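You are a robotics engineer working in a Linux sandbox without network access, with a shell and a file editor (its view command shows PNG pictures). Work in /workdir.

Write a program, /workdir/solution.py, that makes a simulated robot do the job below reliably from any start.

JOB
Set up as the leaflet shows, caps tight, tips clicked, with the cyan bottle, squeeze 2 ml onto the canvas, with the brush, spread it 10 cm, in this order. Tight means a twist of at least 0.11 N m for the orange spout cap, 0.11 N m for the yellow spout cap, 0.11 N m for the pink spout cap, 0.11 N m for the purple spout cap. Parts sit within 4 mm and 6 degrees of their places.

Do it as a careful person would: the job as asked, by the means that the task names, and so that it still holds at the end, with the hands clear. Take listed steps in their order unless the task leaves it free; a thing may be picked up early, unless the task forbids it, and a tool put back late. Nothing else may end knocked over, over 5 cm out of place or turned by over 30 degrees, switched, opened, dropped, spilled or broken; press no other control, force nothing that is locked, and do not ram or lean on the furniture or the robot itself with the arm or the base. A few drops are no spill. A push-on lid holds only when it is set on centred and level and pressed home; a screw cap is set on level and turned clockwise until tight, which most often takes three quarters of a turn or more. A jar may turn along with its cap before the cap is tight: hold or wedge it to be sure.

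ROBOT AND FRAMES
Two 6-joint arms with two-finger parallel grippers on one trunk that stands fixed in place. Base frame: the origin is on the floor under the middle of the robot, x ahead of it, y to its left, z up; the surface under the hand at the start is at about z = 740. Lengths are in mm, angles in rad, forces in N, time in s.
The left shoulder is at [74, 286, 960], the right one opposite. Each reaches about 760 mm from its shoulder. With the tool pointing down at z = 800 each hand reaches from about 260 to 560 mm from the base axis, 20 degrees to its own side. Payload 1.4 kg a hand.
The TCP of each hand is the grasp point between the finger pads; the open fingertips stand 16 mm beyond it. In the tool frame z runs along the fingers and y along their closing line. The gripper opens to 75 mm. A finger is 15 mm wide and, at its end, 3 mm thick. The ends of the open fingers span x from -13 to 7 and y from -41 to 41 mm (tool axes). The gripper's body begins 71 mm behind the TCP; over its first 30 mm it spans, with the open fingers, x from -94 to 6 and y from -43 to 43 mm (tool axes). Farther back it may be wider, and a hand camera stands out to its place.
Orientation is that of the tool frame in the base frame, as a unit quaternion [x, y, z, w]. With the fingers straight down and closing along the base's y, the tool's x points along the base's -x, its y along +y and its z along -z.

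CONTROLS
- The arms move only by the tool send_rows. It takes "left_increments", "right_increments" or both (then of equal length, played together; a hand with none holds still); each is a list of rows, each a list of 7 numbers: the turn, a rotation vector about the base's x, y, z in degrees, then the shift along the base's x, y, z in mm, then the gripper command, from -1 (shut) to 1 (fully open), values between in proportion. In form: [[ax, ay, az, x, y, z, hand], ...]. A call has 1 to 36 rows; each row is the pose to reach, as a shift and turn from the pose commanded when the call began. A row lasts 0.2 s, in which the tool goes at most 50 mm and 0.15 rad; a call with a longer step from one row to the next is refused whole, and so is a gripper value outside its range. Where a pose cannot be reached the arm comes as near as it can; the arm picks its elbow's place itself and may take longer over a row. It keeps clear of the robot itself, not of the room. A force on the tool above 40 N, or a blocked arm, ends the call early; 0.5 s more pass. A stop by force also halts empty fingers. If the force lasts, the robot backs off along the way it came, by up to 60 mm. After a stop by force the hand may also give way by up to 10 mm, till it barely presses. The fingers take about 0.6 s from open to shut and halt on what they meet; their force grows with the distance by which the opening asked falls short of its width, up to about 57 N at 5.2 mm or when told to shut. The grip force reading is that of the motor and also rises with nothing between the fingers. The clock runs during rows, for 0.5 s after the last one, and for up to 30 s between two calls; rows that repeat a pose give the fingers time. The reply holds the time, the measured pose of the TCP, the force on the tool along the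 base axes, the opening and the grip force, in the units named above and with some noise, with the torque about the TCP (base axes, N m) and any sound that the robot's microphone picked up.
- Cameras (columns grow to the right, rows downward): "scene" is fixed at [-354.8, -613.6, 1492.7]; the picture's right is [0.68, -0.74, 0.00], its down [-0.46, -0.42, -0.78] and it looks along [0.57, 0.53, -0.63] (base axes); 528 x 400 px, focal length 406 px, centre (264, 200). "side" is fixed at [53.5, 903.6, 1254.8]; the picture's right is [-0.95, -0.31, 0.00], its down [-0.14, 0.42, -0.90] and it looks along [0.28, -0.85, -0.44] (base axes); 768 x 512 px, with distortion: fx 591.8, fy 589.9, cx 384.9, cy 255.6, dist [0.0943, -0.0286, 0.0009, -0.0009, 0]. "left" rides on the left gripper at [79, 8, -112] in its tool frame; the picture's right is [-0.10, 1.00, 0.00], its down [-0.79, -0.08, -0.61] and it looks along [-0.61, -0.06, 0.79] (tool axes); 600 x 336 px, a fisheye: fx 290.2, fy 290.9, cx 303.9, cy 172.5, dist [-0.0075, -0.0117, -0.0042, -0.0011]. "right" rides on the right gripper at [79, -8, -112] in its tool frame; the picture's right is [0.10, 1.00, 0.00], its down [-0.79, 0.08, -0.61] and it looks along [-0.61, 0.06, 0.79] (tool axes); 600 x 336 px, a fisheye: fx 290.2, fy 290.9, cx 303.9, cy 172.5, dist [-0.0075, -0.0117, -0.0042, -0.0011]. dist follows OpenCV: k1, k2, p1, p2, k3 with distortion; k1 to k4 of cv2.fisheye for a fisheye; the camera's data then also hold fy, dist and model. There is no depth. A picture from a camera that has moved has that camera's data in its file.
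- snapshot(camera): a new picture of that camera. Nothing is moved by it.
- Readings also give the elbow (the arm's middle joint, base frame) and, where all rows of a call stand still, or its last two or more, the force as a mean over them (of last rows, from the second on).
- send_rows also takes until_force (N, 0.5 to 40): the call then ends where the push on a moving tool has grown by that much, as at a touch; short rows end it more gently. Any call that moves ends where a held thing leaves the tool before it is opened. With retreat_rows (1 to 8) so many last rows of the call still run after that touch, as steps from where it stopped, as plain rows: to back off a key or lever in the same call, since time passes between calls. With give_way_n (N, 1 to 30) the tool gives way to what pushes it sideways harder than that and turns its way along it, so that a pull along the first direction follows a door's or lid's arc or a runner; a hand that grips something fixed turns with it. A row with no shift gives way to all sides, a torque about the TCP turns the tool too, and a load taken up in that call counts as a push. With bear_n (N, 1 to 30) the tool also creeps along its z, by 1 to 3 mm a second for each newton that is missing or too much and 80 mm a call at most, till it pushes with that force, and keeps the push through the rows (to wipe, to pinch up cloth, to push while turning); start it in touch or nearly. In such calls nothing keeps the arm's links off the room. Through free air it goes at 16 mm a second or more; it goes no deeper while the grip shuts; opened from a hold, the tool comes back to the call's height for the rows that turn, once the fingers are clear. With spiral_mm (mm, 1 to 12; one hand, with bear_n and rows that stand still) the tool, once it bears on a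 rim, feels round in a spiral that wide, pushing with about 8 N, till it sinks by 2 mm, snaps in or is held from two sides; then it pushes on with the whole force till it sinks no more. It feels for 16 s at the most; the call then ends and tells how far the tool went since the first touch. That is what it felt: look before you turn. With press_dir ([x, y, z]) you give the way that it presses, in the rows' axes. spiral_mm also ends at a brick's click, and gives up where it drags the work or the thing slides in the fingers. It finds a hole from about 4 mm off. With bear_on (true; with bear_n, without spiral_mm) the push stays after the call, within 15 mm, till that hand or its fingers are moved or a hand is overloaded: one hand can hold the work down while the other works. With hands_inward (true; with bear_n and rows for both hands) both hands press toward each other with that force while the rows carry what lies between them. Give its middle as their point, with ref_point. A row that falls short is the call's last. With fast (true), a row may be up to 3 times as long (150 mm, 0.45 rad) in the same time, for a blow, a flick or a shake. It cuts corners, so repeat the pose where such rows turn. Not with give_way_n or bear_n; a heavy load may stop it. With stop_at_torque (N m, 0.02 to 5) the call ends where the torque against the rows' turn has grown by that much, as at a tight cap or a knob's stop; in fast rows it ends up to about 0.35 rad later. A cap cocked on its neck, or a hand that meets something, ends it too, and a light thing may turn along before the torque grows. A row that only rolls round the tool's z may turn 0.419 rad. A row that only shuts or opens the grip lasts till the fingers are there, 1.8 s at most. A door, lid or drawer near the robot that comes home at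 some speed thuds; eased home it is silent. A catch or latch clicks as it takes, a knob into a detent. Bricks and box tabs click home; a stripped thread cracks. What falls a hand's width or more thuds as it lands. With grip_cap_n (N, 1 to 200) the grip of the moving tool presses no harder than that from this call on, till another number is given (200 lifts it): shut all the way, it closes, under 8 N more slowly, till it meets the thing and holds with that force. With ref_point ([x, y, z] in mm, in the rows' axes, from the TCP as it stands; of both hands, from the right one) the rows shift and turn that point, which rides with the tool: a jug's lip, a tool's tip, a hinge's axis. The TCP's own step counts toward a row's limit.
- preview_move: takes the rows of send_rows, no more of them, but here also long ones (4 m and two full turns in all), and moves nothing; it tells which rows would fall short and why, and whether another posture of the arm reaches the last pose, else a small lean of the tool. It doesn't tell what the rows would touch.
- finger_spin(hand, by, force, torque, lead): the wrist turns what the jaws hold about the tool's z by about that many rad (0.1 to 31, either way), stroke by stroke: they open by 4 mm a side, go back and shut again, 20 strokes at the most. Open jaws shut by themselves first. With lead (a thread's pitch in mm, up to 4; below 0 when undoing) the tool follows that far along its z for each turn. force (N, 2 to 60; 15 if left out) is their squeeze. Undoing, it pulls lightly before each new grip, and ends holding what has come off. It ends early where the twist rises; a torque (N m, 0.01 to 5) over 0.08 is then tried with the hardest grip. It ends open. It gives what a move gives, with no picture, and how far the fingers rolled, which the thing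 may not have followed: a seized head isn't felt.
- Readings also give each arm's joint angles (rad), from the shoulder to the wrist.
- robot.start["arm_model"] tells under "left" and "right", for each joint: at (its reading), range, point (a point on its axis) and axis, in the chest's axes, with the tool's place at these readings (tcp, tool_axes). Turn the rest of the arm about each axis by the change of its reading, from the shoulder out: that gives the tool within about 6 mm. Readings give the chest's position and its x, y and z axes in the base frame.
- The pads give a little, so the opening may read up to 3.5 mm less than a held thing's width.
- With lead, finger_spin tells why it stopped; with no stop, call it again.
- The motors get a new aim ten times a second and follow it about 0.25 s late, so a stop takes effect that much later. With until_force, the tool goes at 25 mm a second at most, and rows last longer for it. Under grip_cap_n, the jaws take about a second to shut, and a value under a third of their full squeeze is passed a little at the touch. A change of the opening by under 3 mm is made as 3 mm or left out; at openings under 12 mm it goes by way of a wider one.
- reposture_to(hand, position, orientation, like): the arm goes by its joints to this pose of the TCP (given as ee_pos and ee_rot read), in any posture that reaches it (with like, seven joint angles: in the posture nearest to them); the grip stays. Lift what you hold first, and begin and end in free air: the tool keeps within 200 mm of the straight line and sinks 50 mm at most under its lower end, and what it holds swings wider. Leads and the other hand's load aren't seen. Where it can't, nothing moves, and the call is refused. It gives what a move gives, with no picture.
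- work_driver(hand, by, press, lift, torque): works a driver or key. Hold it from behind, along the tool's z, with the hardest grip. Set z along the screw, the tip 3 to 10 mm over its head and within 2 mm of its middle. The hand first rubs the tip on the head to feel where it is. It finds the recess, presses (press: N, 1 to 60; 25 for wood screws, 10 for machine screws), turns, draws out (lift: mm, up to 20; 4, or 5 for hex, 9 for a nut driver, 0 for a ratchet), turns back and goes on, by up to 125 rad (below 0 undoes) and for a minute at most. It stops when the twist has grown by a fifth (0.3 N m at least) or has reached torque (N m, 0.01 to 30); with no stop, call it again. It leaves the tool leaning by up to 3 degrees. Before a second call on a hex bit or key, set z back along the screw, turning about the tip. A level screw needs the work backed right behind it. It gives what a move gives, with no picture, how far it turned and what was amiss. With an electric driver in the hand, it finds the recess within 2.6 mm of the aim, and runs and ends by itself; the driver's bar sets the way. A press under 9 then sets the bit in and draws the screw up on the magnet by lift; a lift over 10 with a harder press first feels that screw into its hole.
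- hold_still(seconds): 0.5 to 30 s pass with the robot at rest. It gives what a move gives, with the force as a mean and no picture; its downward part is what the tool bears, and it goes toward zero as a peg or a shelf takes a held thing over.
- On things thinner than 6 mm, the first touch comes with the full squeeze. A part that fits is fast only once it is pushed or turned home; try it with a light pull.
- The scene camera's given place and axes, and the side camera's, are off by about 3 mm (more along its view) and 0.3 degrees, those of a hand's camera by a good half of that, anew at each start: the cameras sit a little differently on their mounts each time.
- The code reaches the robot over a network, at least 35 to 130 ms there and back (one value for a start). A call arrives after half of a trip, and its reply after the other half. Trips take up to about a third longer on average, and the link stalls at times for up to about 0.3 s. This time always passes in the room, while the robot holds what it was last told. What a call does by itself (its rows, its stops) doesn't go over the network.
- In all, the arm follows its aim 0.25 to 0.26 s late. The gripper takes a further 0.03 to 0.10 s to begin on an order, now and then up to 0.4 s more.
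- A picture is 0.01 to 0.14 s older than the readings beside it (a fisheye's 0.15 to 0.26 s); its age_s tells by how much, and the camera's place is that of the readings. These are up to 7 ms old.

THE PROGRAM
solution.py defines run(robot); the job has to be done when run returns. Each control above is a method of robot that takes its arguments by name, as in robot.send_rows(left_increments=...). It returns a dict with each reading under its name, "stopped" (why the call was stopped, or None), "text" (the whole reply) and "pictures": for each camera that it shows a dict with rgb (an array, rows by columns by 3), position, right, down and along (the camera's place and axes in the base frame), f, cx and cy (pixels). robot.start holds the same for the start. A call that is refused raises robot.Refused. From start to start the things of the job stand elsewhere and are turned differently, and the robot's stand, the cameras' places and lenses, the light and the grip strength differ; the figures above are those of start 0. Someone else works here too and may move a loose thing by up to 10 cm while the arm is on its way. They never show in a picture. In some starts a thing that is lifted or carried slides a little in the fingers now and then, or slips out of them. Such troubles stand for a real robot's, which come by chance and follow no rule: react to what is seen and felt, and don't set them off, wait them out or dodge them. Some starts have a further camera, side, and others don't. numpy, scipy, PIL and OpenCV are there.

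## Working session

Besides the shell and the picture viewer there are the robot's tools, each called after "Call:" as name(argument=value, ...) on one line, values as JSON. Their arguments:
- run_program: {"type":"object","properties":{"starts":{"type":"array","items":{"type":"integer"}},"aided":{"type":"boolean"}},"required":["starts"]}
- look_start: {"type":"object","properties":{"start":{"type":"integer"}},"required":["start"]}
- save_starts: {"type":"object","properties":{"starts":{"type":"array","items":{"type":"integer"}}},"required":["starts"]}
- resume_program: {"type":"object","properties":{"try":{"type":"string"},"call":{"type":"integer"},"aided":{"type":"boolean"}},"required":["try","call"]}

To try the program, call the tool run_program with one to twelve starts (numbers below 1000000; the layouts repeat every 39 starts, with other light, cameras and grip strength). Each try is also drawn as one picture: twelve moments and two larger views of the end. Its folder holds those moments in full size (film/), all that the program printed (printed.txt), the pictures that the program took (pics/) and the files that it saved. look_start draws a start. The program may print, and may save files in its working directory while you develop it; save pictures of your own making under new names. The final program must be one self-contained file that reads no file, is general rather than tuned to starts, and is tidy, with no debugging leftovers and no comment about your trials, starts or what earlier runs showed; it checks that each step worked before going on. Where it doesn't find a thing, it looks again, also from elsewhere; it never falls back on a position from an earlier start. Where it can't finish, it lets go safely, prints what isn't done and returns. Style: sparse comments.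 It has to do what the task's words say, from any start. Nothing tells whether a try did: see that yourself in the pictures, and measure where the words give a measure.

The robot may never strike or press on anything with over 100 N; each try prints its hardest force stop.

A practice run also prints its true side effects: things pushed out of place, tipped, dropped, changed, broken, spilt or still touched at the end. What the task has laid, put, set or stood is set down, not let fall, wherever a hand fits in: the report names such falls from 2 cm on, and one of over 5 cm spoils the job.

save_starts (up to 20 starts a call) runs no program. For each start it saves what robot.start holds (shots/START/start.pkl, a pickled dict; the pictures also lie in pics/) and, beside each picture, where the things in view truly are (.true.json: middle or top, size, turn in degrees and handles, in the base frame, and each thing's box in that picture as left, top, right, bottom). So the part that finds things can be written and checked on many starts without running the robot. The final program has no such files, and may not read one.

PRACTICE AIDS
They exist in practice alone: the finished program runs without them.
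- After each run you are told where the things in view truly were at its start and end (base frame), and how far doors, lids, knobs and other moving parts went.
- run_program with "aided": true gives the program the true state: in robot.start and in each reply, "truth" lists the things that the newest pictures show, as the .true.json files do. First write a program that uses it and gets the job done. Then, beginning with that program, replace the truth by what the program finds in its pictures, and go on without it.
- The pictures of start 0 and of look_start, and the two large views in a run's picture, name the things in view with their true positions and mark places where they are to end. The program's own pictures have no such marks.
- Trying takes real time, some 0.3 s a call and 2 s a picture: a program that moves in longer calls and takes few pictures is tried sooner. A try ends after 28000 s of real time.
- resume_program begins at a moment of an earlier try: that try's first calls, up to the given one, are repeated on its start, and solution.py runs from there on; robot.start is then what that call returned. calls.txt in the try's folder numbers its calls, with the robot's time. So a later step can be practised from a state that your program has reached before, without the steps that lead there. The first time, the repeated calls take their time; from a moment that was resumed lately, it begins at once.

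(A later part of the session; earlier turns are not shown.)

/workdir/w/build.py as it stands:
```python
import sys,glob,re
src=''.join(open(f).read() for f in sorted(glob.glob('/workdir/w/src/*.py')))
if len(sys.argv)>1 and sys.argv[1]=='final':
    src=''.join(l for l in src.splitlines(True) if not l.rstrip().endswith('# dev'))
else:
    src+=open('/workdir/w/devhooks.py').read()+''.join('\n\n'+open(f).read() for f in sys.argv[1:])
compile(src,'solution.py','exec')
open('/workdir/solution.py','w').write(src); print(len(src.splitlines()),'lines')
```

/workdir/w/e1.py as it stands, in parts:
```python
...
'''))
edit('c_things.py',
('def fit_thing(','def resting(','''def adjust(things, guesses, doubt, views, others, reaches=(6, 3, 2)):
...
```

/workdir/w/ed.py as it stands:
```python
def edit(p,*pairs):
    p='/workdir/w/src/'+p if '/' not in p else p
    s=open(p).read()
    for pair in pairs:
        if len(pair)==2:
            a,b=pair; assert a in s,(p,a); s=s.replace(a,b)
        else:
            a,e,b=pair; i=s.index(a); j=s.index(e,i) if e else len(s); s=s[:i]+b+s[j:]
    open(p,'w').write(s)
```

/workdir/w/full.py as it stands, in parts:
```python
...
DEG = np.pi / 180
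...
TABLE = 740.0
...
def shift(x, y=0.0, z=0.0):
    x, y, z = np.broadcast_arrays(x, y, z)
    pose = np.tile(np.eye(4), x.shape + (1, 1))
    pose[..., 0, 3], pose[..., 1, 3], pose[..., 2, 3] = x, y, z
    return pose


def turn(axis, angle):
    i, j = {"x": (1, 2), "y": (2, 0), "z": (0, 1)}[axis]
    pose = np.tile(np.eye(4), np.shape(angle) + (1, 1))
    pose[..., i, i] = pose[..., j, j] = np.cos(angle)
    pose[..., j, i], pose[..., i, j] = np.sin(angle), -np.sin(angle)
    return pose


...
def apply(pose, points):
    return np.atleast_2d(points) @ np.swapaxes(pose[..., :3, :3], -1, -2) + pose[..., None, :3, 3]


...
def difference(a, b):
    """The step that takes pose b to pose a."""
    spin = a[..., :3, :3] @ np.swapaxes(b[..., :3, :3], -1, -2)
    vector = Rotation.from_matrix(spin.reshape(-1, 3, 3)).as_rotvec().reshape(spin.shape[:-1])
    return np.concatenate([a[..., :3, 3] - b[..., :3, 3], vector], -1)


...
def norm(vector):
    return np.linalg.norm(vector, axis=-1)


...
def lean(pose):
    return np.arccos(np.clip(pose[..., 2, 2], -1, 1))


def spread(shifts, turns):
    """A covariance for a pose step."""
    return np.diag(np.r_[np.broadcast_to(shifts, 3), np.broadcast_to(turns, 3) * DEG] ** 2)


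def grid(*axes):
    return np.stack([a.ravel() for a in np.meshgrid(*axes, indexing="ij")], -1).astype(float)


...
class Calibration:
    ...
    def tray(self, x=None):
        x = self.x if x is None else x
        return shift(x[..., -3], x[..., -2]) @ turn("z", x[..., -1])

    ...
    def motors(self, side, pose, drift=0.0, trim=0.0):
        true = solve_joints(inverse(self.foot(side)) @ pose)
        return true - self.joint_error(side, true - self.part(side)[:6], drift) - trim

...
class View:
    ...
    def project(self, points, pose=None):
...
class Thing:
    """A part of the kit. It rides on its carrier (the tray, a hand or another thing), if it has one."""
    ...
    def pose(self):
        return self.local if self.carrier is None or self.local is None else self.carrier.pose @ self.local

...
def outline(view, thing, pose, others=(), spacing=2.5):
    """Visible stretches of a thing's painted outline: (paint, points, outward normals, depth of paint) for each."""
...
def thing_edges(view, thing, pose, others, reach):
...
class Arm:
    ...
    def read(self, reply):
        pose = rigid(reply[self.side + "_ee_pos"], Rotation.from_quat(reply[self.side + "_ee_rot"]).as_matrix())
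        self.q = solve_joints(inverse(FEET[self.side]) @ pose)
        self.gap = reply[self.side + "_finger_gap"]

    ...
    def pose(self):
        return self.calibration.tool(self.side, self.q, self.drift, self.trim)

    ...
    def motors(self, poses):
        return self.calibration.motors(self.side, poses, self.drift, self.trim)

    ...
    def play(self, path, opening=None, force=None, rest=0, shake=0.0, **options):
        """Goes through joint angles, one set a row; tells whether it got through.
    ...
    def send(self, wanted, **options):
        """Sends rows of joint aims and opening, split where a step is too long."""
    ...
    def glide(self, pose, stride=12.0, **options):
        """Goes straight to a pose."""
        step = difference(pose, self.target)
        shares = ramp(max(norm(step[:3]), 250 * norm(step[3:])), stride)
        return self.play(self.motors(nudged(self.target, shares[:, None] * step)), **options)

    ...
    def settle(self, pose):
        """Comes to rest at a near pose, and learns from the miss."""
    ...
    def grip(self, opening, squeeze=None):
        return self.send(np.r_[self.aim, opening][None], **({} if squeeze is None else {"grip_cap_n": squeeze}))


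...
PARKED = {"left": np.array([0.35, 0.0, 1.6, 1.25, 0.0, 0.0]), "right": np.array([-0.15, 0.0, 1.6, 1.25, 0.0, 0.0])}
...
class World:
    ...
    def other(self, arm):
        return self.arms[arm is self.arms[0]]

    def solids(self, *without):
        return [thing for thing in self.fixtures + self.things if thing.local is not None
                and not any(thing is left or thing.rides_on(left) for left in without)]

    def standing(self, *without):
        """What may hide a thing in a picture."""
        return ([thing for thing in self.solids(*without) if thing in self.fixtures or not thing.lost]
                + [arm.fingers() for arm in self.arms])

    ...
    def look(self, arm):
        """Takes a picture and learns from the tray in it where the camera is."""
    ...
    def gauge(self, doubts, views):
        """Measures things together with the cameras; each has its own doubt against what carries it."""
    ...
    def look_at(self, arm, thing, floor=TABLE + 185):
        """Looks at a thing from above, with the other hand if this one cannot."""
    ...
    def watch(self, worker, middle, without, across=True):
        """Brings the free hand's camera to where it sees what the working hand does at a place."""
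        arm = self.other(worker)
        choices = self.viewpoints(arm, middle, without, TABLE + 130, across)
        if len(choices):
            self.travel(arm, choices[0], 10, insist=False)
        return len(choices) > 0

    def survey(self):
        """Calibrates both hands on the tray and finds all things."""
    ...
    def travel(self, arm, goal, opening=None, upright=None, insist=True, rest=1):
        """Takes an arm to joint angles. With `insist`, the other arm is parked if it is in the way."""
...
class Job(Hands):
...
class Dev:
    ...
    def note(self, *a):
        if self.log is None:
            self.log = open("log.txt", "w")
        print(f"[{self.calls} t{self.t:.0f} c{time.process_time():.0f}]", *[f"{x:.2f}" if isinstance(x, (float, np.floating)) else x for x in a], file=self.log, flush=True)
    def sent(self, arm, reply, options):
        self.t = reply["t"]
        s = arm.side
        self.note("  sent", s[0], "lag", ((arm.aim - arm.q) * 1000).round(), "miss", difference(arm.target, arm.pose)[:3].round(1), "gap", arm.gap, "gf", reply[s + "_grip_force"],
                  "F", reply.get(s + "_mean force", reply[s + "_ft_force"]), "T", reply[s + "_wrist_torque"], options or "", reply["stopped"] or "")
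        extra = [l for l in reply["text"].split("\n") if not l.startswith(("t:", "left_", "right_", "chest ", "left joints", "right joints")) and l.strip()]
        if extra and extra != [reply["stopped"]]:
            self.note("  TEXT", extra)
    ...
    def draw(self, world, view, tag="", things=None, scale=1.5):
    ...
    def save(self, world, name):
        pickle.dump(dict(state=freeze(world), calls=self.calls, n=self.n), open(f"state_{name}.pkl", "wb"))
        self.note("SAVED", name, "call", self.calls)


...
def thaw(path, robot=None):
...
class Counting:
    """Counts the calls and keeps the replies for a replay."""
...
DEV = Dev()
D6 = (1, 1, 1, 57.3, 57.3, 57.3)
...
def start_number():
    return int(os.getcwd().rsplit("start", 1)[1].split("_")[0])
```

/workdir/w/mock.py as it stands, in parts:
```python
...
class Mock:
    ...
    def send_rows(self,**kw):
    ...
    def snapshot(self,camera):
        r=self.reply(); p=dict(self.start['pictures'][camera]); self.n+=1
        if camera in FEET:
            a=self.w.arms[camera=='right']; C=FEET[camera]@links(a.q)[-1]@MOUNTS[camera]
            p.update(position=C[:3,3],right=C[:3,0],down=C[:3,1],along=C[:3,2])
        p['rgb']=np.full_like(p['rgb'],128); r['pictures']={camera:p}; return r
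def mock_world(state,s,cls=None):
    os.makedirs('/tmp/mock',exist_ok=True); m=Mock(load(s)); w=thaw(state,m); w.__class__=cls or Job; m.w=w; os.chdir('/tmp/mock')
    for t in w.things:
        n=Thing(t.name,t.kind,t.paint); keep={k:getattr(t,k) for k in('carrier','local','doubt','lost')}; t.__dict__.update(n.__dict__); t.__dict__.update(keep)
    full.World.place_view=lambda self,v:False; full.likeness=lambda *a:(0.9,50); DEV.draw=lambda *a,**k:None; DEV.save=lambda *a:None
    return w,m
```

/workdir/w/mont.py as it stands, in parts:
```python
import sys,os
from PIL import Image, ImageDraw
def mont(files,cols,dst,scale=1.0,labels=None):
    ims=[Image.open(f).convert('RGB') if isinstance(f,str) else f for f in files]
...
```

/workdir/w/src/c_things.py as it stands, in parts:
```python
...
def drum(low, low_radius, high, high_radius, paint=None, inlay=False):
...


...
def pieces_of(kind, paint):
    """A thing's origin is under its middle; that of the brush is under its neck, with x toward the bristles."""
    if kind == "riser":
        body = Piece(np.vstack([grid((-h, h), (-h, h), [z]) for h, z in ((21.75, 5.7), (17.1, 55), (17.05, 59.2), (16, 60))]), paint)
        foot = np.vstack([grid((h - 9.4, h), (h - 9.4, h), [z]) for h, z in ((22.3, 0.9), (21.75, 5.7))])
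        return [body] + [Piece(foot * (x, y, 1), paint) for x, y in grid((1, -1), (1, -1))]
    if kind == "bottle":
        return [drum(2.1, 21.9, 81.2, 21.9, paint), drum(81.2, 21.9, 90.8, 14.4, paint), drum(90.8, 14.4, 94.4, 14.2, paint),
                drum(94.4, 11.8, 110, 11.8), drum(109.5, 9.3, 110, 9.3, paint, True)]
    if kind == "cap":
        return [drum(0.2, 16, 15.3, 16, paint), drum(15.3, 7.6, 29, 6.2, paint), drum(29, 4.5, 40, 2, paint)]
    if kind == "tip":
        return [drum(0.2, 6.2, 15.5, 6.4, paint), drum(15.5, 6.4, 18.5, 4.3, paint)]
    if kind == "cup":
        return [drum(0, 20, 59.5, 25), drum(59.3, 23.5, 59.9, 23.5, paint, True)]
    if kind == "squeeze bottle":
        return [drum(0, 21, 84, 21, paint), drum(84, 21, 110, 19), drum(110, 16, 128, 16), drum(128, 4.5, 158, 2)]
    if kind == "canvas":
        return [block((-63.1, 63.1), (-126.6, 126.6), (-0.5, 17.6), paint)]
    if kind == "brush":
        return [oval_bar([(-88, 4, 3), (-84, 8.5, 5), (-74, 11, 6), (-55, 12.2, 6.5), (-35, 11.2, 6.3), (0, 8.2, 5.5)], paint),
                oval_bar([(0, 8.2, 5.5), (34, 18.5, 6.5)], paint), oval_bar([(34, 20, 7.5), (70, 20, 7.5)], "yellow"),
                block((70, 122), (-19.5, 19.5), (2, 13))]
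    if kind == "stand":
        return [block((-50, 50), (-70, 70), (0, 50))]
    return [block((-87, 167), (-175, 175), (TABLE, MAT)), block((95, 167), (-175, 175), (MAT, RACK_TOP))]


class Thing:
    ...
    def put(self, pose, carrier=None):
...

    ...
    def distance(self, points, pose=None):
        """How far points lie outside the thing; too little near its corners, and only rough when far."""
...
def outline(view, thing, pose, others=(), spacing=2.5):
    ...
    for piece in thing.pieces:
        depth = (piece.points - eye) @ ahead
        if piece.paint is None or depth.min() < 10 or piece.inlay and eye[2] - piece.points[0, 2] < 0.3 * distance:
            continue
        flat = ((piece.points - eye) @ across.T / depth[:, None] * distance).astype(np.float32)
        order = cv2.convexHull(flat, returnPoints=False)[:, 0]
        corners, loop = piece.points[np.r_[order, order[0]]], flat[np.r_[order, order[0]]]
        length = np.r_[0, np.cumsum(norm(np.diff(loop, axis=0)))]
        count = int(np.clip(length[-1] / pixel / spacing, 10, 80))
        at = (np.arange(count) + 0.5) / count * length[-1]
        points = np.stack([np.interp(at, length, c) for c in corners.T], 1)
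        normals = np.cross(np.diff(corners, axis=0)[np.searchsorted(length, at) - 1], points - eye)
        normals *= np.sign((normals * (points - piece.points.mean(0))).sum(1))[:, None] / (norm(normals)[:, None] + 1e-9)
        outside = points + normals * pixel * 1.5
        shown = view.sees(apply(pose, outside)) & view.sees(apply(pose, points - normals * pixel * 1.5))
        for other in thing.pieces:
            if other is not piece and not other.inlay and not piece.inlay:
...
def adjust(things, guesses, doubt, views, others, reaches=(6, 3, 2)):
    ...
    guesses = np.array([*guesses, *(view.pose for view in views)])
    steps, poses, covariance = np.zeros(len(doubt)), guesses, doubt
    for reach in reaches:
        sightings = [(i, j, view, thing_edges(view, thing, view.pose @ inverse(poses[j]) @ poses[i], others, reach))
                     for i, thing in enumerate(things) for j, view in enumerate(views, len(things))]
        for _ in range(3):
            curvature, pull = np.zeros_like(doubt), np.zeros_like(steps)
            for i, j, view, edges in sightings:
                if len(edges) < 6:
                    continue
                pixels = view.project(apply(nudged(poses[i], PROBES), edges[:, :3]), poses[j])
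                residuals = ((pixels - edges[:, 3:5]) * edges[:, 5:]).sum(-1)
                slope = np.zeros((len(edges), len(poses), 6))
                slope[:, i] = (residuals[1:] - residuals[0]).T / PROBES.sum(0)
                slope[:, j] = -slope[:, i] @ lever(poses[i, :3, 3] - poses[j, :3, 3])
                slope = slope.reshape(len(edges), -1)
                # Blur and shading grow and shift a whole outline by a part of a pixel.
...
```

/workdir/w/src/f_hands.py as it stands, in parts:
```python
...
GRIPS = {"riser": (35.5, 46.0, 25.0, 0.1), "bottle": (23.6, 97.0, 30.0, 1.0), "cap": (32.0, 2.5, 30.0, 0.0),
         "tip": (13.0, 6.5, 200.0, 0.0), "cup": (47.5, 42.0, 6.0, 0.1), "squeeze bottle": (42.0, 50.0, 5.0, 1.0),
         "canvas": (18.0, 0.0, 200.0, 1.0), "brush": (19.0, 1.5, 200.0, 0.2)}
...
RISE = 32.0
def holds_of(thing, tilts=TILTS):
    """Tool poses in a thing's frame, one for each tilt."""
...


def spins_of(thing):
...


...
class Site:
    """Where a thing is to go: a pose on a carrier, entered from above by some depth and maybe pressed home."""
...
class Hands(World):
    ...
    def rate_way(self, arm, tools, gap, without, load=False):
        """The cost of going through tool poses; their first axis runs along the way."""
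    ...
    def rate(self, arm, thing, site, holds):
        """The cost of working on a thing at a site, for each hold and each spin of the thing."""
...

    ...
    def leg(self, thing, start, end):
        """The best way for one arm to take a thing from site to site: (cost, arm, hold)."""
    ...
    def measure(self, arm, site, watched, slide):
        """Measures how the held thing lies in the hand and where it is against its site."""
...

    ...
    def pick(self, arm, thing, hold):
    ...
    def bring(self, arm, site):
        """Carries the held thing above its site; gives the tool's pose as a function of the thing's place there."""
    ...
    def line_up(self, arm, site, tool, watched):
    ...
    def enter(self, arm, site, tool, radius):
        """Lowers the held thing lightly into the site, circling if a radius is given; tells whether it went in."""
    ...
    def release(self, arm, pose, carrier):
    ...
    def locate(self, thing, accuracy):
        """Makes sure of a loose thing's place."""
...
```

```bash
cd /workdir/w; cat > t22.py <<'E'
from dev import *
def zoom(w,v,things,centre,half=22,S=360,model=True):
    c=v.project(centre[None])[0]; r=half/norm(centre-v.eye)*v.focal[0]*1.1
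    up=v.project(centre[None]+(0,0,5))[0]-c; up/=norm(up); s=S/2/r
    R=np.array([[-up[1],up[0]],[-up[0],-up[1]]])*s; M=np.c_[R,S/2-R@c]
    im=Image.fromarray(cv2.warpAffine(np.ascontiguousarray(v.rgb),M,(S,S),flags=cv2.INTER_CUBIC)); d=ImageDraw.Draw(im)
    if model:
        for t in things:
            for paint,pts,n,dep in outline(v,t,t.pose,w.standing()):
                for x,y in v.project(apply(t.pose,pts))@R.T+M[:,2]: d.ellipse((x-1,y-1,x+1,y+1),fill=(0,255,0))
            for e in thing_edges(v,t,t.pose,w.standing(),2):
                x,y=R@e[3:5]+M[:,2]; d.ellipse((x-1,y-1,x+1,y+1),fill=(255,0,0) if t.paint!='pink' else (0,0,255))
    d.text((3,S-14),'%.2f mm/px'%(norm(centre-v.eye)/v.focal[0]),fill=(255,255,0))
    return im
def refresh(w):
    for t in w.things:
        n=Thing(t.name,t.kind,t.paint); keep={k:getattr(t,k) for k in('carrier','local','doubt','lost')}; t.__dict__.update(n.__dict__); t.__dict__.update(keep)
if __name__=='__main__':
    os.makedirs('/tmp/rp',exist_ok=True); os.chdir('/tmp/rp'); DEV.draw=lambda *a,**k:None
    ims=[]
    for run,g in (('021_start1',122),('021_start5',138),('021_start27',112)):
        w,doubts,views=thaw(f'/tmp/dump/{run}/g{g:04d}.pkl'); refresh(w)
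        w.gauge(doubts,views); things=list(doubts); tip=things[-1]
        for v in views:
            c=tip.pose[:3,3]-(0,0,8)
            ims+=[zoom(w,v,things,c,28,model=False),zoom(w,v,things,c,28)]
    mont(ims,4,'/workdir/w/a.png')
E
python t22.py; cat /tmp/rp/log.txt
```

```text
[122 t0 c1]    gauge pink bottle [ 0.26  0.17 -0.05  0.02  0.   -0.  ] [0.43 0.37 0.24 0.09 0.1  0.01]
[122 t0 c1]    gauge pink cap [ 0.29  0.12 -0.12  0.07  0.   -0.  ] [0.41 0.36 0.26 0.18 0.2  0.01]
[122 t0 c1]    gauge pink tip [ 0.13  0.24 -0.18 -0.13 -0.01  0.02] [0.48 0.41 0.32 0.57 0.82 0.43]
[122 t0 c1]    gauge left [ 0.09 -0.29  0.06  0.03 -0.02 -0.03] [0.7  0.67 0.57 0.09 0.11 0.14]
[122 t0 c1]    gauge right [ 0.18  0.4  -0.14 -0.03 -0.01  0.02] [0.58 0.55 0.42 0.09 0.1  0.15]
[138 t0 c2]    gauge purple bottle [ 0.69  0.36  0.01 -0.02 -0.01 -0.  ] [0.54 0.42 0.25 0.09 0.1  0.01]
[138 t0 c2]    gauge purple cap [ 0.66  0.46 -0.05 -0.04 -0.04 -0.  ] [0.53 0.41 0.28 0.17 0.2  0.01]
[138 t0 c2]    gauge purple tip [-0.05 -0.22 -0.28 -0.05  0.23 -0.  ] [0.6  0.45 0.33 0.48 0.91 0.42]
[138 t0 c2]    gauge left [-0.18 -0.02 -0.04  0.02  0.01 -0.03] [0.61 0.63 0.59 0.11 0.12 0.12]
[138 t0 c2]    gauge right [ 0.   -0.08  0.04  0.01  0.02 -0.  ] [0.55 0.53 0.39 0.07 0.08 0.12]
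[112 t0 c2]    gauge orange bottle [ 0.82  0.3   0.04  0.   -0.   -0.  ] [0.53 0.39 0.26 0.09 0.1  0.01]
[112 t0 c2]    gauge orange cap [ 0.85  0.26 -0.01  0.02 -0.03 -0.  ] [0.52 0.38 0.29 0.17 0.21 0.01]
[112 t0 c2]    gauge orange tip [-0.1   0.07 -0.1  -0.03  0.09  0.02] [0.6  0.42 0.35 0.42 0.95 0.41]
[112 t0 c2]    gauge right [-0.08  0.02 -0.08 -0.03 -0.01  0.02] [0.59 0.66 0.6  0.1  0.13 0.12]
[112 t0 c2]    gauge left [ 0.01 -0.06  0.01 -0.01  0.03  0.02] [0.54 0.46 0.45 0.07 0.11 0.11]
```

View /workdir/w/a.png

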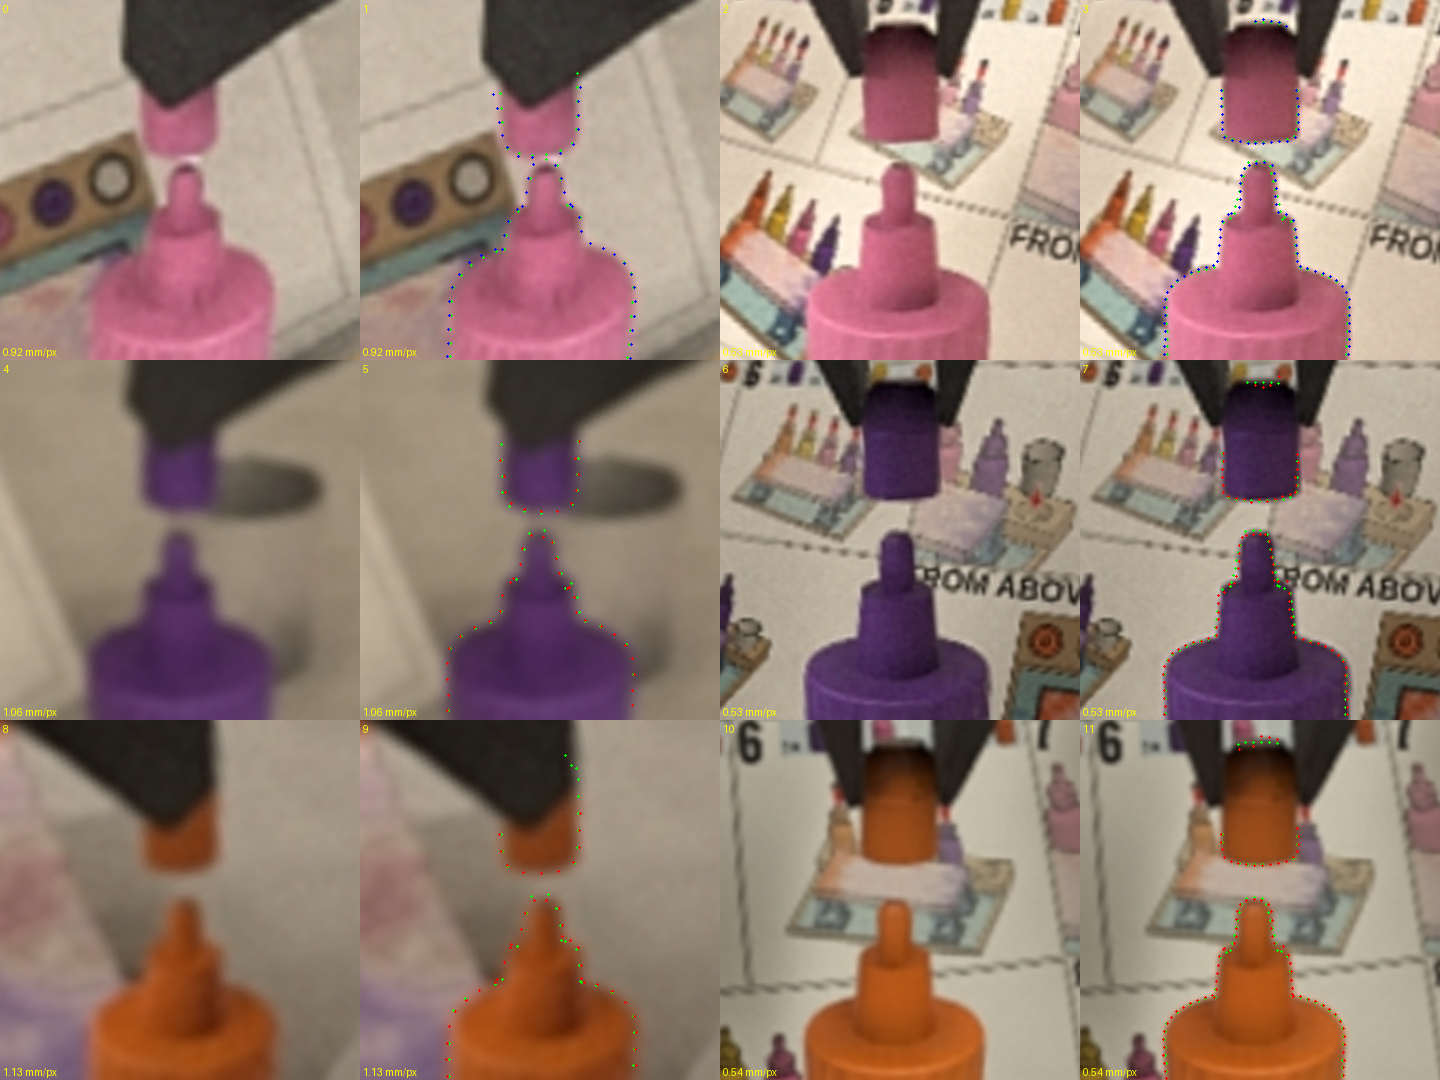

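```bash
cd /workdir/w; python - <<'E'
from ed import edit
edit('c_things.py',
("        return [drum(0.2, 16, 15.3, 16, paint), drum(15.3, 7.6, 29, 6.2, paint), drum(29, 4.5, 40, 2, paint)]",
 "        return [drum(0.2, 16, 15.3, 16, paint), drum(15.3, 7.4, 29.3, 6.2, paint), drum(29.3, 3.3, 38.3, 2.9, paint),\n                drum(38.3, 2.9, 40, 1.6, paint)]"),
("count = int(np.clip(length[-1] / pixel / spacing, 10, 80))","count = int(np.clip(length[-1] / pixel / spacing, 24 if thing.kind == \"tip\" and length[-1] > 50 else 8, 80))"),
("if len(edges) < 6:","if len(edges) < 4:"))
edit('f_hands.py',('"tip": (13.0, 6.5, 200.0, 0.0)','"tip": (13.0, 8.0, 200.0, 0.0)'),('"squeeze bottle": (42.0, 50.0, 5.0, 1.0)','"squeeze bottle": (42.0, 52.0, 5.0, 1.0)'))
E
cat > y2.py <<'E'
def nozzle_poses(place):
    azimuth, dip, spin = grid(np.arange(0, 360, 15), (30, 40, 50, 60, 70), np.arange(0, 360, 15)).T * DEG
    return shift(*place) @ turn("z", azimuth) @ turn("y", np.pi / 2 + dip) @ turn("z", spin) @ shift(0, 0, -158), dip


def flow_test(w, variant):
    cyan, arm = w.cyan, w.arms[1]
    w.locate(cyan, 2.0)
    place = apply(w.tray.pose, (-20, -60, 860))[0] if variant == 3 else None
    if place is None:
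        places = apply(w.tray.pose, grid(np.arange(-170, 130, 20), np.arange(-390, -60, 20), [TABLE]))
        free = np.min([o.distance(places + (0, 0, h)) for o in w.solids() + w.room for h in (8, 50)], 0)
        place = places[(free - 0.08 * norm(places[:, :2] - (400, -100))).argmax()] + (0, 0, 130)
    poses, dips = nozzle_poses(place)
    holds = holds_of(cyan, np.array([50, 55, 60, 66, 72]) * DEG)
    home = Site(None, cyan.pose)
    start = w.rate(arm, cyan, home, holds)
    best = (np.inf,)
    for hold, row in zip(holds, start):
        cost = w.rate_way(arm, (poses @ hold)[None], 42, (cyan,)) + 12 * (np.pi / 2 - dips) ** 2
        if cost.min() + row.min() < best[0]:
            best = cost.min() + row.min(), spins_of(cyan)[row.argmin()], hold, poses[cost.argmin()], dips[cost.argmin()]
    _, spin, hold, pose, dip = best
    DEV.note("cyan", best[0], 180 - lean(hold) / DEG, dip / DEG, place)
    w.pick(arm, cyan, spin @ hold)
    back = arm.target
    w.travel(arm, arm.motors(pose @ hold), upright=False)
    w.watch(arm, place - (0, 0, 110), (), True)
    def see(tag):
        v = w.look(w.other(arm)); DEV.draw(w, v, tag, [cyan]); DEV.note(tag, "gap", arm.gap)
    see("inverted"); DEV.draw(w, w.look(arm), "own", [cyan])
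    def squeeze(force, seconds, relax):
        arm.send(np.tile(np.r_[arm.aim, 0], (int(seconds * 5), 1)), grip_cap_n=force)
        if relax:
            arm.grip(0, 5)
        see(f"F{force} T{seconds}")
    if variant == 0:
        for force in (8, 12, 16, 22, 30):
            squeeze(force, 1, False)
    if variant == 1:
        for force, seconds in ((18, 1), (18, 1), (18, 3)):
            squeeze(force, seconds, False)
    if variant in (2, 3):
        for force in (14, 14, 25, 25):
            squeeze(force, 1, True)
    arm.grip(0, 5); see("relaxed"); DEV.draw(w, w.look(arm), "own", [cyan])
    w.travel(arm, arm.motors(back), upright=False)
    arm.settle(shift(0, 0, 8 - RISE) @ back)
    arm.glide(shift(0, 0, -3 - RISE) @ back, 5.0, force=(0, 0, -1), rest=1)
    w.release(arm, home.pose, None)
    w.travel(arm, PARKED["right"])
    blob = Thing("blob", "tip", "teal"); blob.put(shift(place[0], place[1], TABLE))
    DEV.draw(w, w.look_at(arm, blob, TABLE + 130), "blob", [blob]); DEV.save(w, "end")


def tip_test(w, variant):
    def stack(thing):
        return {thing: spread((1.5, 1.5, 0.5), (0.1, 0.1, 0.01))}
    w.stack = stack
    sites = [Site(cap, shift(0, 0, 29.5), 10.5, 3) for cap in w.caps]
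    costs = [w.leg(tip, Site(None, tip.pose), site) for tip, site in zip(w.tips, sites)]
    k = int(np.argmin([c[0] for c in costs])); tip, cap, site = w.tips[k], w.caps[k], sites[k]
    w.locate(tip, 1.0); w.locate(cap, 1.0)
    _, arm, hold = w.leg(tip, Site(None, tip.pose), site)
    DEV.note("TIP", tip.name, arm.side, 180 - lean(hold) / DEG)
    w.pick(arm, tip, hold)
    tool = w.bring(arm, site)
    watched = w.watch(arm, site.pose[:3, 3] + (0, 0, 12), (cap,))
    w.measure(arm, site, watched, 2.0)
    for radius in (0, 1.2, 2.0):
        w.line_up(arm, site, tool, watched)
        if w.enter(arm, site, tool, radius):
            break
        arm.glide(tool(site.depth + 8))
    def see(tag):
        DEV.note(tag, difference(arm.pose, tool(0)) * D6, "gap", arm.gap)
        DEV.draw(w, w.look(arm), tag, [tip, cap])
        T = w.robot.snapshot(camera=w.other(arm).side).get("truth") or []
        for t in (T.get("things", T) if isinstance(T, dict) else T):
            if t["name"].startswith(tip.paint + " spout"):
                DEV.note("   TRUTH", t["name"], t["centre"], t["foot_top_z"], t.get("tilt"))
    see("entered")
    def raw(**kw):
        reply = w.robot.send_rows(**{arm.side + "_increments": [[0, 0, 0, 0, 0, 0, -1]] * 3}, **kw)
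        arm.read(reply); DEV.sent(arm, reply, kw)
    if variant == 2:
        for kw in (dict(bear_n=12), dict(bear_n=20, spiral_mm=2), dict(bear_n=30, spiral_mm=3)):
            raw(press_dir=[0, 0, -1], **kw); see(str(kw))
        w.robot.send_rows(**{arm.side + "_increments": [[0, 0, 0, 0, 0, z, -1] for z in (15, 30, 45, 60)]})
        see("lifted")
        return
    for press in ((6, 10, 14, 18, 22, 26, 30, 36) if variant == 0 else (12, 20, 28, 36)):
        share = np.r_[np.linspace(0, 1, 5)[1:], 1, 1, 1]
        through = arm.play(arm.motors(tool(-share * press / 8)), force=np.outer(share, (0, 0, -press)))
        see(f"pressing {press}")
        if not through:
            break
        if variant == 1:
            arm.play(arm.motors(tool(np.zeros(4))), force=np.zeros(3))
            arm.glide(tool(7), rest=1); see("tug"); arm.glide(tool(0))
    arm.play(arm.motors(tool(np.zeros(4))), force=np.zeros(3))
    arm.glide(tool(25), rest=1); see("lifted")


def run(robot):
    w = Job(Counting(robot)); w.survey(); DEV.save(w, "survey")
    n = start_number()
    if n in (0, 1, 6):
        tip_test(w, {0: 0, 1: 1, 6: 2}[n])
    else:
        flow_test(w, {27: 0, 15: 1, 35: 2}[n])
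E
python build.py y2.py
cat > t23.py <<'E'
from mock import *
exec(open('/workdir/w/y2.py').read(),full.__dict__)
for f,s,v in (('tip_test',0,0),('tip_test',1,1),('tip_test',6,2),('flow_test',27,0),('flow_test',0,2)):
    w,m=mock_world(f'/workdir/runs/021_start{s}/state_survey.pkl',s); w.robot=m
    getattr(full,f)(w,v); print(f,s,m.t)
E
python t23.py; grep -E "TIP|cyan" /tmp/mock/log.txt
```

```text
1926 lines
tip_test 0 51.04999999999999
tip_test 1 57.199999999999996
tip_test 6 40.75000000000001
flow_test 27 67.50000000000001
flow_test 0 79.1
[26 t4 c3] TIP pink tip right 16.00
[26 t2 c6] TIP orange tip right 8.00
[26 t6 c9] TIP orange tip right 8.00
[26 t39 c11] cyan 9.39 66.00 50.00 [ 479.29 -291.7   870.  ]
[26 t5 c11] refit cyan bottle 0.90 50 [0. 0. 0. 0. 0. 0.] [1.5 1.5]
[26 t68 c12] cyan 8.26 66.00 60.00 [ 282.44 -231.79  870.  ]
[26 t6 c13] refit cyan bottle 0.90 50 [0. 0. 0. 0. 0. 0.] [1.5 1.5]
```

```bash
cd /workdir/w; ls ../runs | tail -4; tail -5 ../solution.py
```

```text
021_start2
021_start27
021_start5
021_start6
    n = start_number()
    if n in (0, 1, 6):
        tip_test(w, {0: 0, 1: 1, 6: 2}[n])
    else:
        flow_test(w, {27: 0, 15: 1, 35: 2}[n])
```

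Call:
run_program(starts=[0,1,6,27,15,35], aided=true)

```text
start 0: the program ran to its end; ended at 137 s after 74 calls; force stops 0; side effects: pour pink tip is still touched; picture: runs/022_start0/film.png
truly, at the start (base frame, mm): stool riser middle [231.0, 431.0, 770.0], turned -58.0 degrees; stool riser middle [282.0, 268.0, 770.0], turned -108.0 degrees; stool riser middle [311.0, 349.0, 770.0], turned 72.0 degrees; stool riser middle [321.0, 455.0, 770.0], turned 154.0 degrees; canvas middle [460.0, 335.0, 799.0], turned -90.0 degrees; short orange bottle middle [313.0, -545.0, 795.0], turned -40.0 degrees; short yellow bottle middle [398.0, -519.0, 795.0], turned -51.0 degrees; short pink bottle middle [431.0, -245.0, 795.0], turned 34.0 degrees; short purple bottle middle [326.0, -455.0, 795.0], turned -96.0 degrees; small drip cup middle [424.0, -338.0, 770.0], turned 16.0 degrees; orange spout cap middle [219.0, -121.0, 760.0], turned 81.0 degrees; orange spout tip middle [492.0, -219.0, 749.0], turned 100.0 degrees; yellow spout cap middle [542.0, -370.0, 760.0], turned 168.0 degrees; yellow spout tip middle [536.0, -257.0, 749.0], turned 67.0 degrees; pink spout cap middle [241.0, -281.0, 760.0], turned 160.0 degrees; pink spout tip middle [220.0, -212.0, 749.0], turned -64.0 degrees
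truly, at the end (base frame, mm): stool riser middle [231.0, 431.0, 770.0], turned -58.0 degrees; stool riser middle [282.0, 268.0, 770.0], turned -108.0 degrees; stool riser middle [311.0, 349.0, 770.0], turned 72.0 degrees; stool riser middle [321.0, 455.0, 770.0], turned 154.0 degrees; canvas middle [460.0, 335.0, 799.0], turned -90.0 degrees; short orange bottle middle [313.0, -545.0, 795.0], turned -40.0 degrees; short yellow bottle middle [398.0, -519.0, 795.0], turned -51.0 degrees; short pink bottle middle [431.0, -245.0, 795.0], turned 34.0 degrees; short purple bottle middle [326.0, -455.0, 795.0], turned -96.0 degrees; small drip cup middle [424.0, -338.0, 770.0], turned 16.0 degrees; orange spout cap middle [219.0, -121.0, 760.0], turned 81.0 degrees; orange spout tip middle [492.0, -219.0, 749.0], turned 100.0 degrees; yellow spout cap middle [542.0, -370.0, 760.0], turned 168.0 degrees; yellow spout tip middle [536.0, -257.0, 749.0], turned 67.0 degrees; pink spout cap middle [241.0, -282.0, 784.0], turned 160.0 degrees; pink spout tip middle [241.0, -283.0, 803.0], turned -54.0 degrees

start 1: the program ran to its end; ended at 138 s after 78 calls; force stops 0; side effects: pour orange tip is still touched; picture: runs/022_start1/film.png
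truly, at the start (base frame, mm): stool riser middle [427.0, 491.0, 770.0], turned -129.0 degrees; stool riser middle [424.0, 570.0, 770.0], turned 57.0 degrees; stool riser middle [367.0, 272.0, 770.0], turned 168.0 degrees; stool riser middle [440.0, 320.0, 770.0], turned 60.0 degrees; canvas middle [560.0, 385.0, 799.0], turned -90.0 degrees; short orange bottle middle [548.0, -437.0, 795.0], turned -68.0 degrees; short yellow bottle middle [400.0, -487.0, 795.0], turned -136.0 degrees; short pink bottle middle [364.0, -237.0, 795.0], turned -160.0 degrees; short purple bottle middle [344.0, -370.0, 795.0], turned -87.0 degrees; small drip cup middle [323.0, -457.0, 770.0], turned 76.0 degrees; orange spout cap middle [346.0, -111.0, 760.0], turned -173.0 degrees; orange spout tip middle [419.0, -281.0, 749.0], turned 124.0 degrees; yellow spout cap middle [399.0, -161.0, 760.0], turned 172.0 degrees; yellow spout tip middle [659.0, -169.0, 749.0], turned 133.0 degrees; pink spout cap middle [503.0, -207.0, 760.0], turned 29.0 degrees; pink spout tip middle [625.0, -245.0, 749.0], turned -27.0 degrees
truly, at the end (base frame, mm): stool riser middle [427.0, 491.0, 770.0], turned -129.0 degrees; stool riser middle [424.0, 570.0, 770.0], turned 57.0 degrees; stool riser middle [367.0, 272.0, 770.0], turned 168.0 degrees; stool riser middle [440.0, 320.0, 770.0], turned 60.0 degrees; canvas middle [560.0, 385.0, 799.0], turned -90.0 degrees; short orange bottle middle [548.0, -437.0, 795.0], turned -68.0 degrees; short yellow bottle middle [400.0, -487.0, 795.0], turned -136.0 degrees; short pink bottle middle [364.0, -237.0, 795.0], turned -160.0 degrees; short purple bottle middle [344.0, -370.0, 795.0], turned -87.0 degrees; small drip cup middle [323.0, -457.0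, 770.0], turned 76.0 degrees; orange spout cap middle [347.0, -111.0, 781.0], turned -173.0 degrees; orange spout tip middle [347.0, -111.0, 800.0], turned 124.0 degrees; yellow spout cap middle [399.0, -161.0, 760.0], turned 172.0 degrees; yellow spout tip middle [659.0, -169.0, 749.0], turned 133.0 degrees; pink spout cap middle [503.0, -207.0, 760.0], turned 29.0 degrees; pink spout tip middle [625.0, -245.0, 749.0], turned -27.0 degrees

start 6: the program ran to its end; ended at 139 s after 58 calls; force stops 0; side effects: pour orange tip is still touched; picture: runs/022_start6/film.png
truly, at the start (base frame, mm): stool riser middle [383.0, 389.0, 770.0], turned 70.0 degrees; stool riser middle [359.0, 271.0, 770.0], turned -171.0 degrees; stool riser middle [308.0, 363.0, 770.0], turned -88.0 degrees; stool riser middle [276.0, 242.0, 770.0], turned 153.0 degrees; canvas middle [510.0, 335.0, 799.0], turned -90.0 degrees; short orange bottle middle [383.0, -299.0, 795.0], turned -6.0 degrees; short yellow bottle middle [454.0, -339.0, 795.0], turned 79.0 degrees; short pink bottle middle [448.0, -467.0, 795.0], turned 32.0 degrees; short purple bottle middle [632.0, -247.0, 795.0], turned -133.0 degrees; small drip cup middle [530.0, -308.0, 770.0], turned -3.0 degrees; orange spout cap middle [398.0, -238.0, 760.0], turned 104.0 degrees; orange spout tip middle [258.0, -476.0, 749.0], turned 10.0 degrees; yellow spout cap middle [638.0, -393.0, 760.0], turned -91.0 degrees; yellow spout tip middle [303.0, -479.0, 749.0], turned 98.0 degrees; pink spout cap middle [227.0, -349.0, 760.0], turned -116.0 degrees; pink spout tip middle [478.0, -235.0, 749.0], turned 96.0 degrees
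truly, at the end (base frame, mm): stool riser middle [383.0, 389.0, 770.0], turned 70.0 degrees; stool riser middle [359.0, 271.0, 770.0], turned -171.0 degrees; stool riser middle [308.0, 363.0, 770.0], turned -88.0 degrees; stool riser middle [276.0, 242.0, 770.0], turned 153.0 degrees; canvas middle [510.0, 335.0, 799.0], turned -90.0 degrees; short orange bottle middle [383.0, -299.0, 795.0], turned -6.0 degrees; short yellow bottle middle [454.0, -339.0, 795.0], turned 79.0 degrees; short pink bottle middle [448.0, -467.0, 795.0], turned 32.0 degrees; short purple bottle middle [632.0, -247.0, 795.0], turned -133.0 degrees; small drip cup middle [530.0, -308.0, 770.0], turned -3.0 degrees; orange spout cap middle [395.0, -239.0, 795.0], turned 104.0 degrees; orange spout tip middle [395.0, -239.0, 815.0], turned 81.0 degrees; yellow spout cap middle [638.0, -393.0, 760.0], turned -91.0 degrees; yellow spout tip middle [303.0, -479.0, 749.0], turned 98.0 degrees; pink spout cap middle [227.0, -349.0, 760.0], turned -116.0 degrees; pink spout tip middle [478.0, -235.0, 749.0], turned 96.0 degrees

start 27: the program ran to its end; ended at 148 s after 59 calls; force stops 0; side effects: spilled 24 ml or g; something was spilt; picture: runs/022_start27/film.png
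truly, at the start (base frame, mm): stool riser middle [242.0, 339.0, 770.0], turned -110.0 degrees; stool riser middle [332.0, 322.0, 770.0], turned 160.0 degrees; stool riser middle [317.0, 472.0, 770.0], turned -5.0 degrees; stool riser middle [231.0, 251.0, 770.0], turned 59.0 degrees; canvas middle [460.0, 435.0, 799.0], turned -90.0 degrees; short orange bottle middle [522.0, -158.0, 795.0], turned 114.0 degrees; short yellow bottle middle [299.0, -178.0, 795.0], turned -172.0 degrees; short pink bottle middle [412.0, -134.0, 795.0], turned 34.0 degrees; short purple bottle middle [292.0, -282.0, 795.0], turned -169.0 degrees; small drip cup middle [412.0, -371.0, 770.0], turned -30.0 degrees; orange spout cap middle [237.0, -103.0, 760.0], turned 12.0 degrees; orange spout tip middle [348.0, -144.0, 749.0], turned 78.0 degrees; yellow spout cap middle [611.0, -261.0, 760.0], turned -22.0 degrees; yellow spout tip middle [343.0, -397.0, 749.0], turned 64.0 degrees; pink spout cap middle [235.0, -204.0, 760.0], turned -108.0 degrees; pink spout tip middle [209.0, -345.0, 749.0], turned -157.0 degrees
truly, at the end (base frame, mm): stool riser middle [242.0, 339.0, 770.0], turned -110.0 degrees; stool riser middle [332.0, 322.0, 770.0], turned 160.0 degrees; stool riser middle [317.0, 472.0, 770.0], turned -5.0 degrees; stool riser middle [231.0, 251.0, 770.0], turned 59.0 degrees; canvas middle [460.0, 435.0, 799.0], turned -90.0 degrees; short orange bottle middle [522.0, -158.0, 795.0], turned 114.0 degrees; short yellow bottle middle [299.0, -178.0, 795.0], turned -172.0 degrees; short pink bottle middle [412.0, -134.0, 795.0], turned 34.0 degrees; short purple bottle middle [292.0, -282.0, 795.0], turned -169.0 degrees; small drip cup middle [412.0, -371.0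, 770.0], turned -30.0 degrees; orange spout cap middle [237.0, -103.0, 760.0], turned 12.0 degrees; orange spout tip middle [348.0, -144.0, 749.0], turned 78.0 degrees; yellow spout cap middle [611.0, -261.0, 760.0], turned -22.0 degrees; yellow spout tip middle [343.0, -397.0, 749.0], turned 64.0 degrees; pink spout cap middle [235.0, -204.0, 760.0], turned -108.0 degrees; pink spout tip middle [209.0, -345.0, 749.0], turned -157.0 degrees

start 15: the program ran to its end; ended at 151 s after 55 calls; force stops 0; side effects: spilled 12 ml or g; something was spilt; picture: runs/022_start15/film.png
truly, at the start (base frame, mm): stool riser middle [209.0, 389.0, 770.0], turned -6.0 degrees; stool riser middle [238.0, 208.0, 770.0], turned -7.0 degrees; stool riser middle [334.0, 445.0, 770.0], turned -161.0 degrees; stool riser middle [272.0, 308.0, 770.0], turned -130.0 degrees; canvas middle [460.0, 385.0, 799.0], turned -90.0 degrees; short orange bottle middle [397.0, -456.0, 795.0], turned 112.0 degrees; short yellow bottle middle [412.0, -296.0, 795.0], turned -33.0 degrees; short pink bottle middle [543.0, -348.0, 795.0], turned -117.0 degrees; short purple bottle middle [508.0, -432.0, 795.0], turned 78.0 degrees; small drip cup middle [306.0, -206.0, 770.0], turned -5.0 degrees; orange spout cap middle [583.0, -265.0, 760.0], turned -41.0 degrees; orange spout tip middle [256.0, -90.0, 749.0], turned 94.0 degrees; yellow spout cap middle [331.0, -318.0, 760.0], turned 87.0 degrees; yellow spout tip middle [496.0, -188.0, 749.0], turned -22.0 degrees; pink spout cap middle [240.0, -192.0, 760.0], turned 118.0 degrees; pink spout tip middle [236.0, -319.0, 749.0], turned 4.0 degrees
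truly, at the end (base frame, mm): stool riser middle [209.0, 389.0, 770.0], turned -6.0 degrees; stool riser middle [238.0, 208.0, 770.0], turned -7.0 degrees; stool riser middle [334.0, 445.0, 770.0], turned -161.0 degrees; stool riser middle [272.0, 308.0, 770.0], turned -130.0 degrees; canvas middle [460.0, 385.0, 799.0], turned -90.0 degrees; short orange bottle middle [397.0, -456.0, 795.0], turned 112.0 degrees; short yellow bottle middle [412.0, -296.0, 795.0], turned -33.0 degrees; short pink bottle middle [543.0, -348.0, 795.0], turned -117.0 degrees; short purple bottle middle [508.0, -432.0, 795.0], turned 78.0 degrees; small drip cup middle [306.0, -206.0, 770.0], turned -5.0 degrees; orange spout cap middle [583.0, -265.0, 760.0], turned -41.0 degrees; orange spout tip middle [256.0, -90.0, 749.0], turned 94.0 degrees; yellow spout cap middle [331.0, -318.0, 760.0], turned 87.0 degrees; yellow spout tip middle [496.0, -188.0, 749.0], turned -22.0 degrees; pink spout cap middle [240.0, -192.0, 760.0], turned 118.0 degrees; pink spout tip middle [236.0, -319.0, 749.0], turned 4.0 degrees

start 35: the program ran to its end; ended at 147 s after 59 calls; force stops 0; side effects: spilled 25 ml or g; something was spilt; picture: runs/022_start35/film.png
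truly, at the start (base frame, mm): stool riser middle [278.0, 384.0, 770.0], turned 44.0 degrees; stool riser middle [397.0, 296.0, 770.0], turned -9.0 degrees; stool riser middle [358.0, 202.0, 770.0], turned 92.0 degrees; stool riser middle [313.0, 309.0, 770.0], turned 96.0 degrees; canvas middle [510.0, 285.0, 799.0], turned -90.0 degrees; short orange bottle middle [444.0, -427.0, 795.0], turned -81.0 degrees; short yellow bottle middle [399.0, -285.0, 795.0], turned 57.0 degrees; short pink bottle middle [376.0, -392.0, 795.0], turned -179.0 degrees; short purple bottle middle [256.0, -344.0, 795.0], turned -156.0 degrees; small drip cup middle [481.0, -577.0, 770.0], turned -72.0 degrees; orange spout cap middle [244.0, -281.0, 760.0], turned -85.0 degrees; orange spout tip middle [310.0, -415.0, 749.0], turned -113.0 degrees; yellow spout cap middle [491.0, -296.0, 760.0], turned 56.0 degrees; yellow spout tip middle [318.0, -276.0, 749.0], turned 136.0 degrees; pink spout cap middle [399.0, -502.0, 760.0], turned 11.0 degrees; pink spout tip middle [644.0, -326.0, 749.0], turned -89.0 degrees
truly, at the end (base frame, mm): stool riser middle [278.0, 384.0, 770.0], turned 44.0 degrees; stool riser middle [397.0, 296.0, 770.0], turned -9.0 degrees; stool riser middle [358.0, 202.0, 770.0], turned 92.0 degrees; stool riser middle [313.0, 309.0, 770.0], turned 96.0 degrees; canvas middle [510.0, 285.0, 799.0], turned -90.0 degrees; short orange bottle middle [444.0, -427.0, 795.0], turned -81.0 degrees; short yellow bottle middle [399.0, -285.0, 795.0], turned 57.0 degrees; short pink bottle middle [376.0, -392.0, 795.0], turned -179.0 degrees; short purple bottle middle [256.0, -344.0, 795.0], turned -156.0 degrees; small drip cup middle [481.0, -577.0, 770.0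], turned -72.0 degrees; orange spout cap middle [244.0, -281.0, 760.0], turned -85.0 degrees; orange spout tip middle [310.0, -415.0, 749.0], turned -113.0 degrees; yellow spout cap middle [491.0, -296.0, 760.0], turned 56.0 degrees; yellow spout tip middle [318.0, -276.0, 749.0], turned 136.0 degrees; pink spout cap middle [399.0, -502.0, 760.0], turned 11.0 degrees; pink spout tip middle [644.0, -326.0, 749.0], turned -89.0 degrees
```

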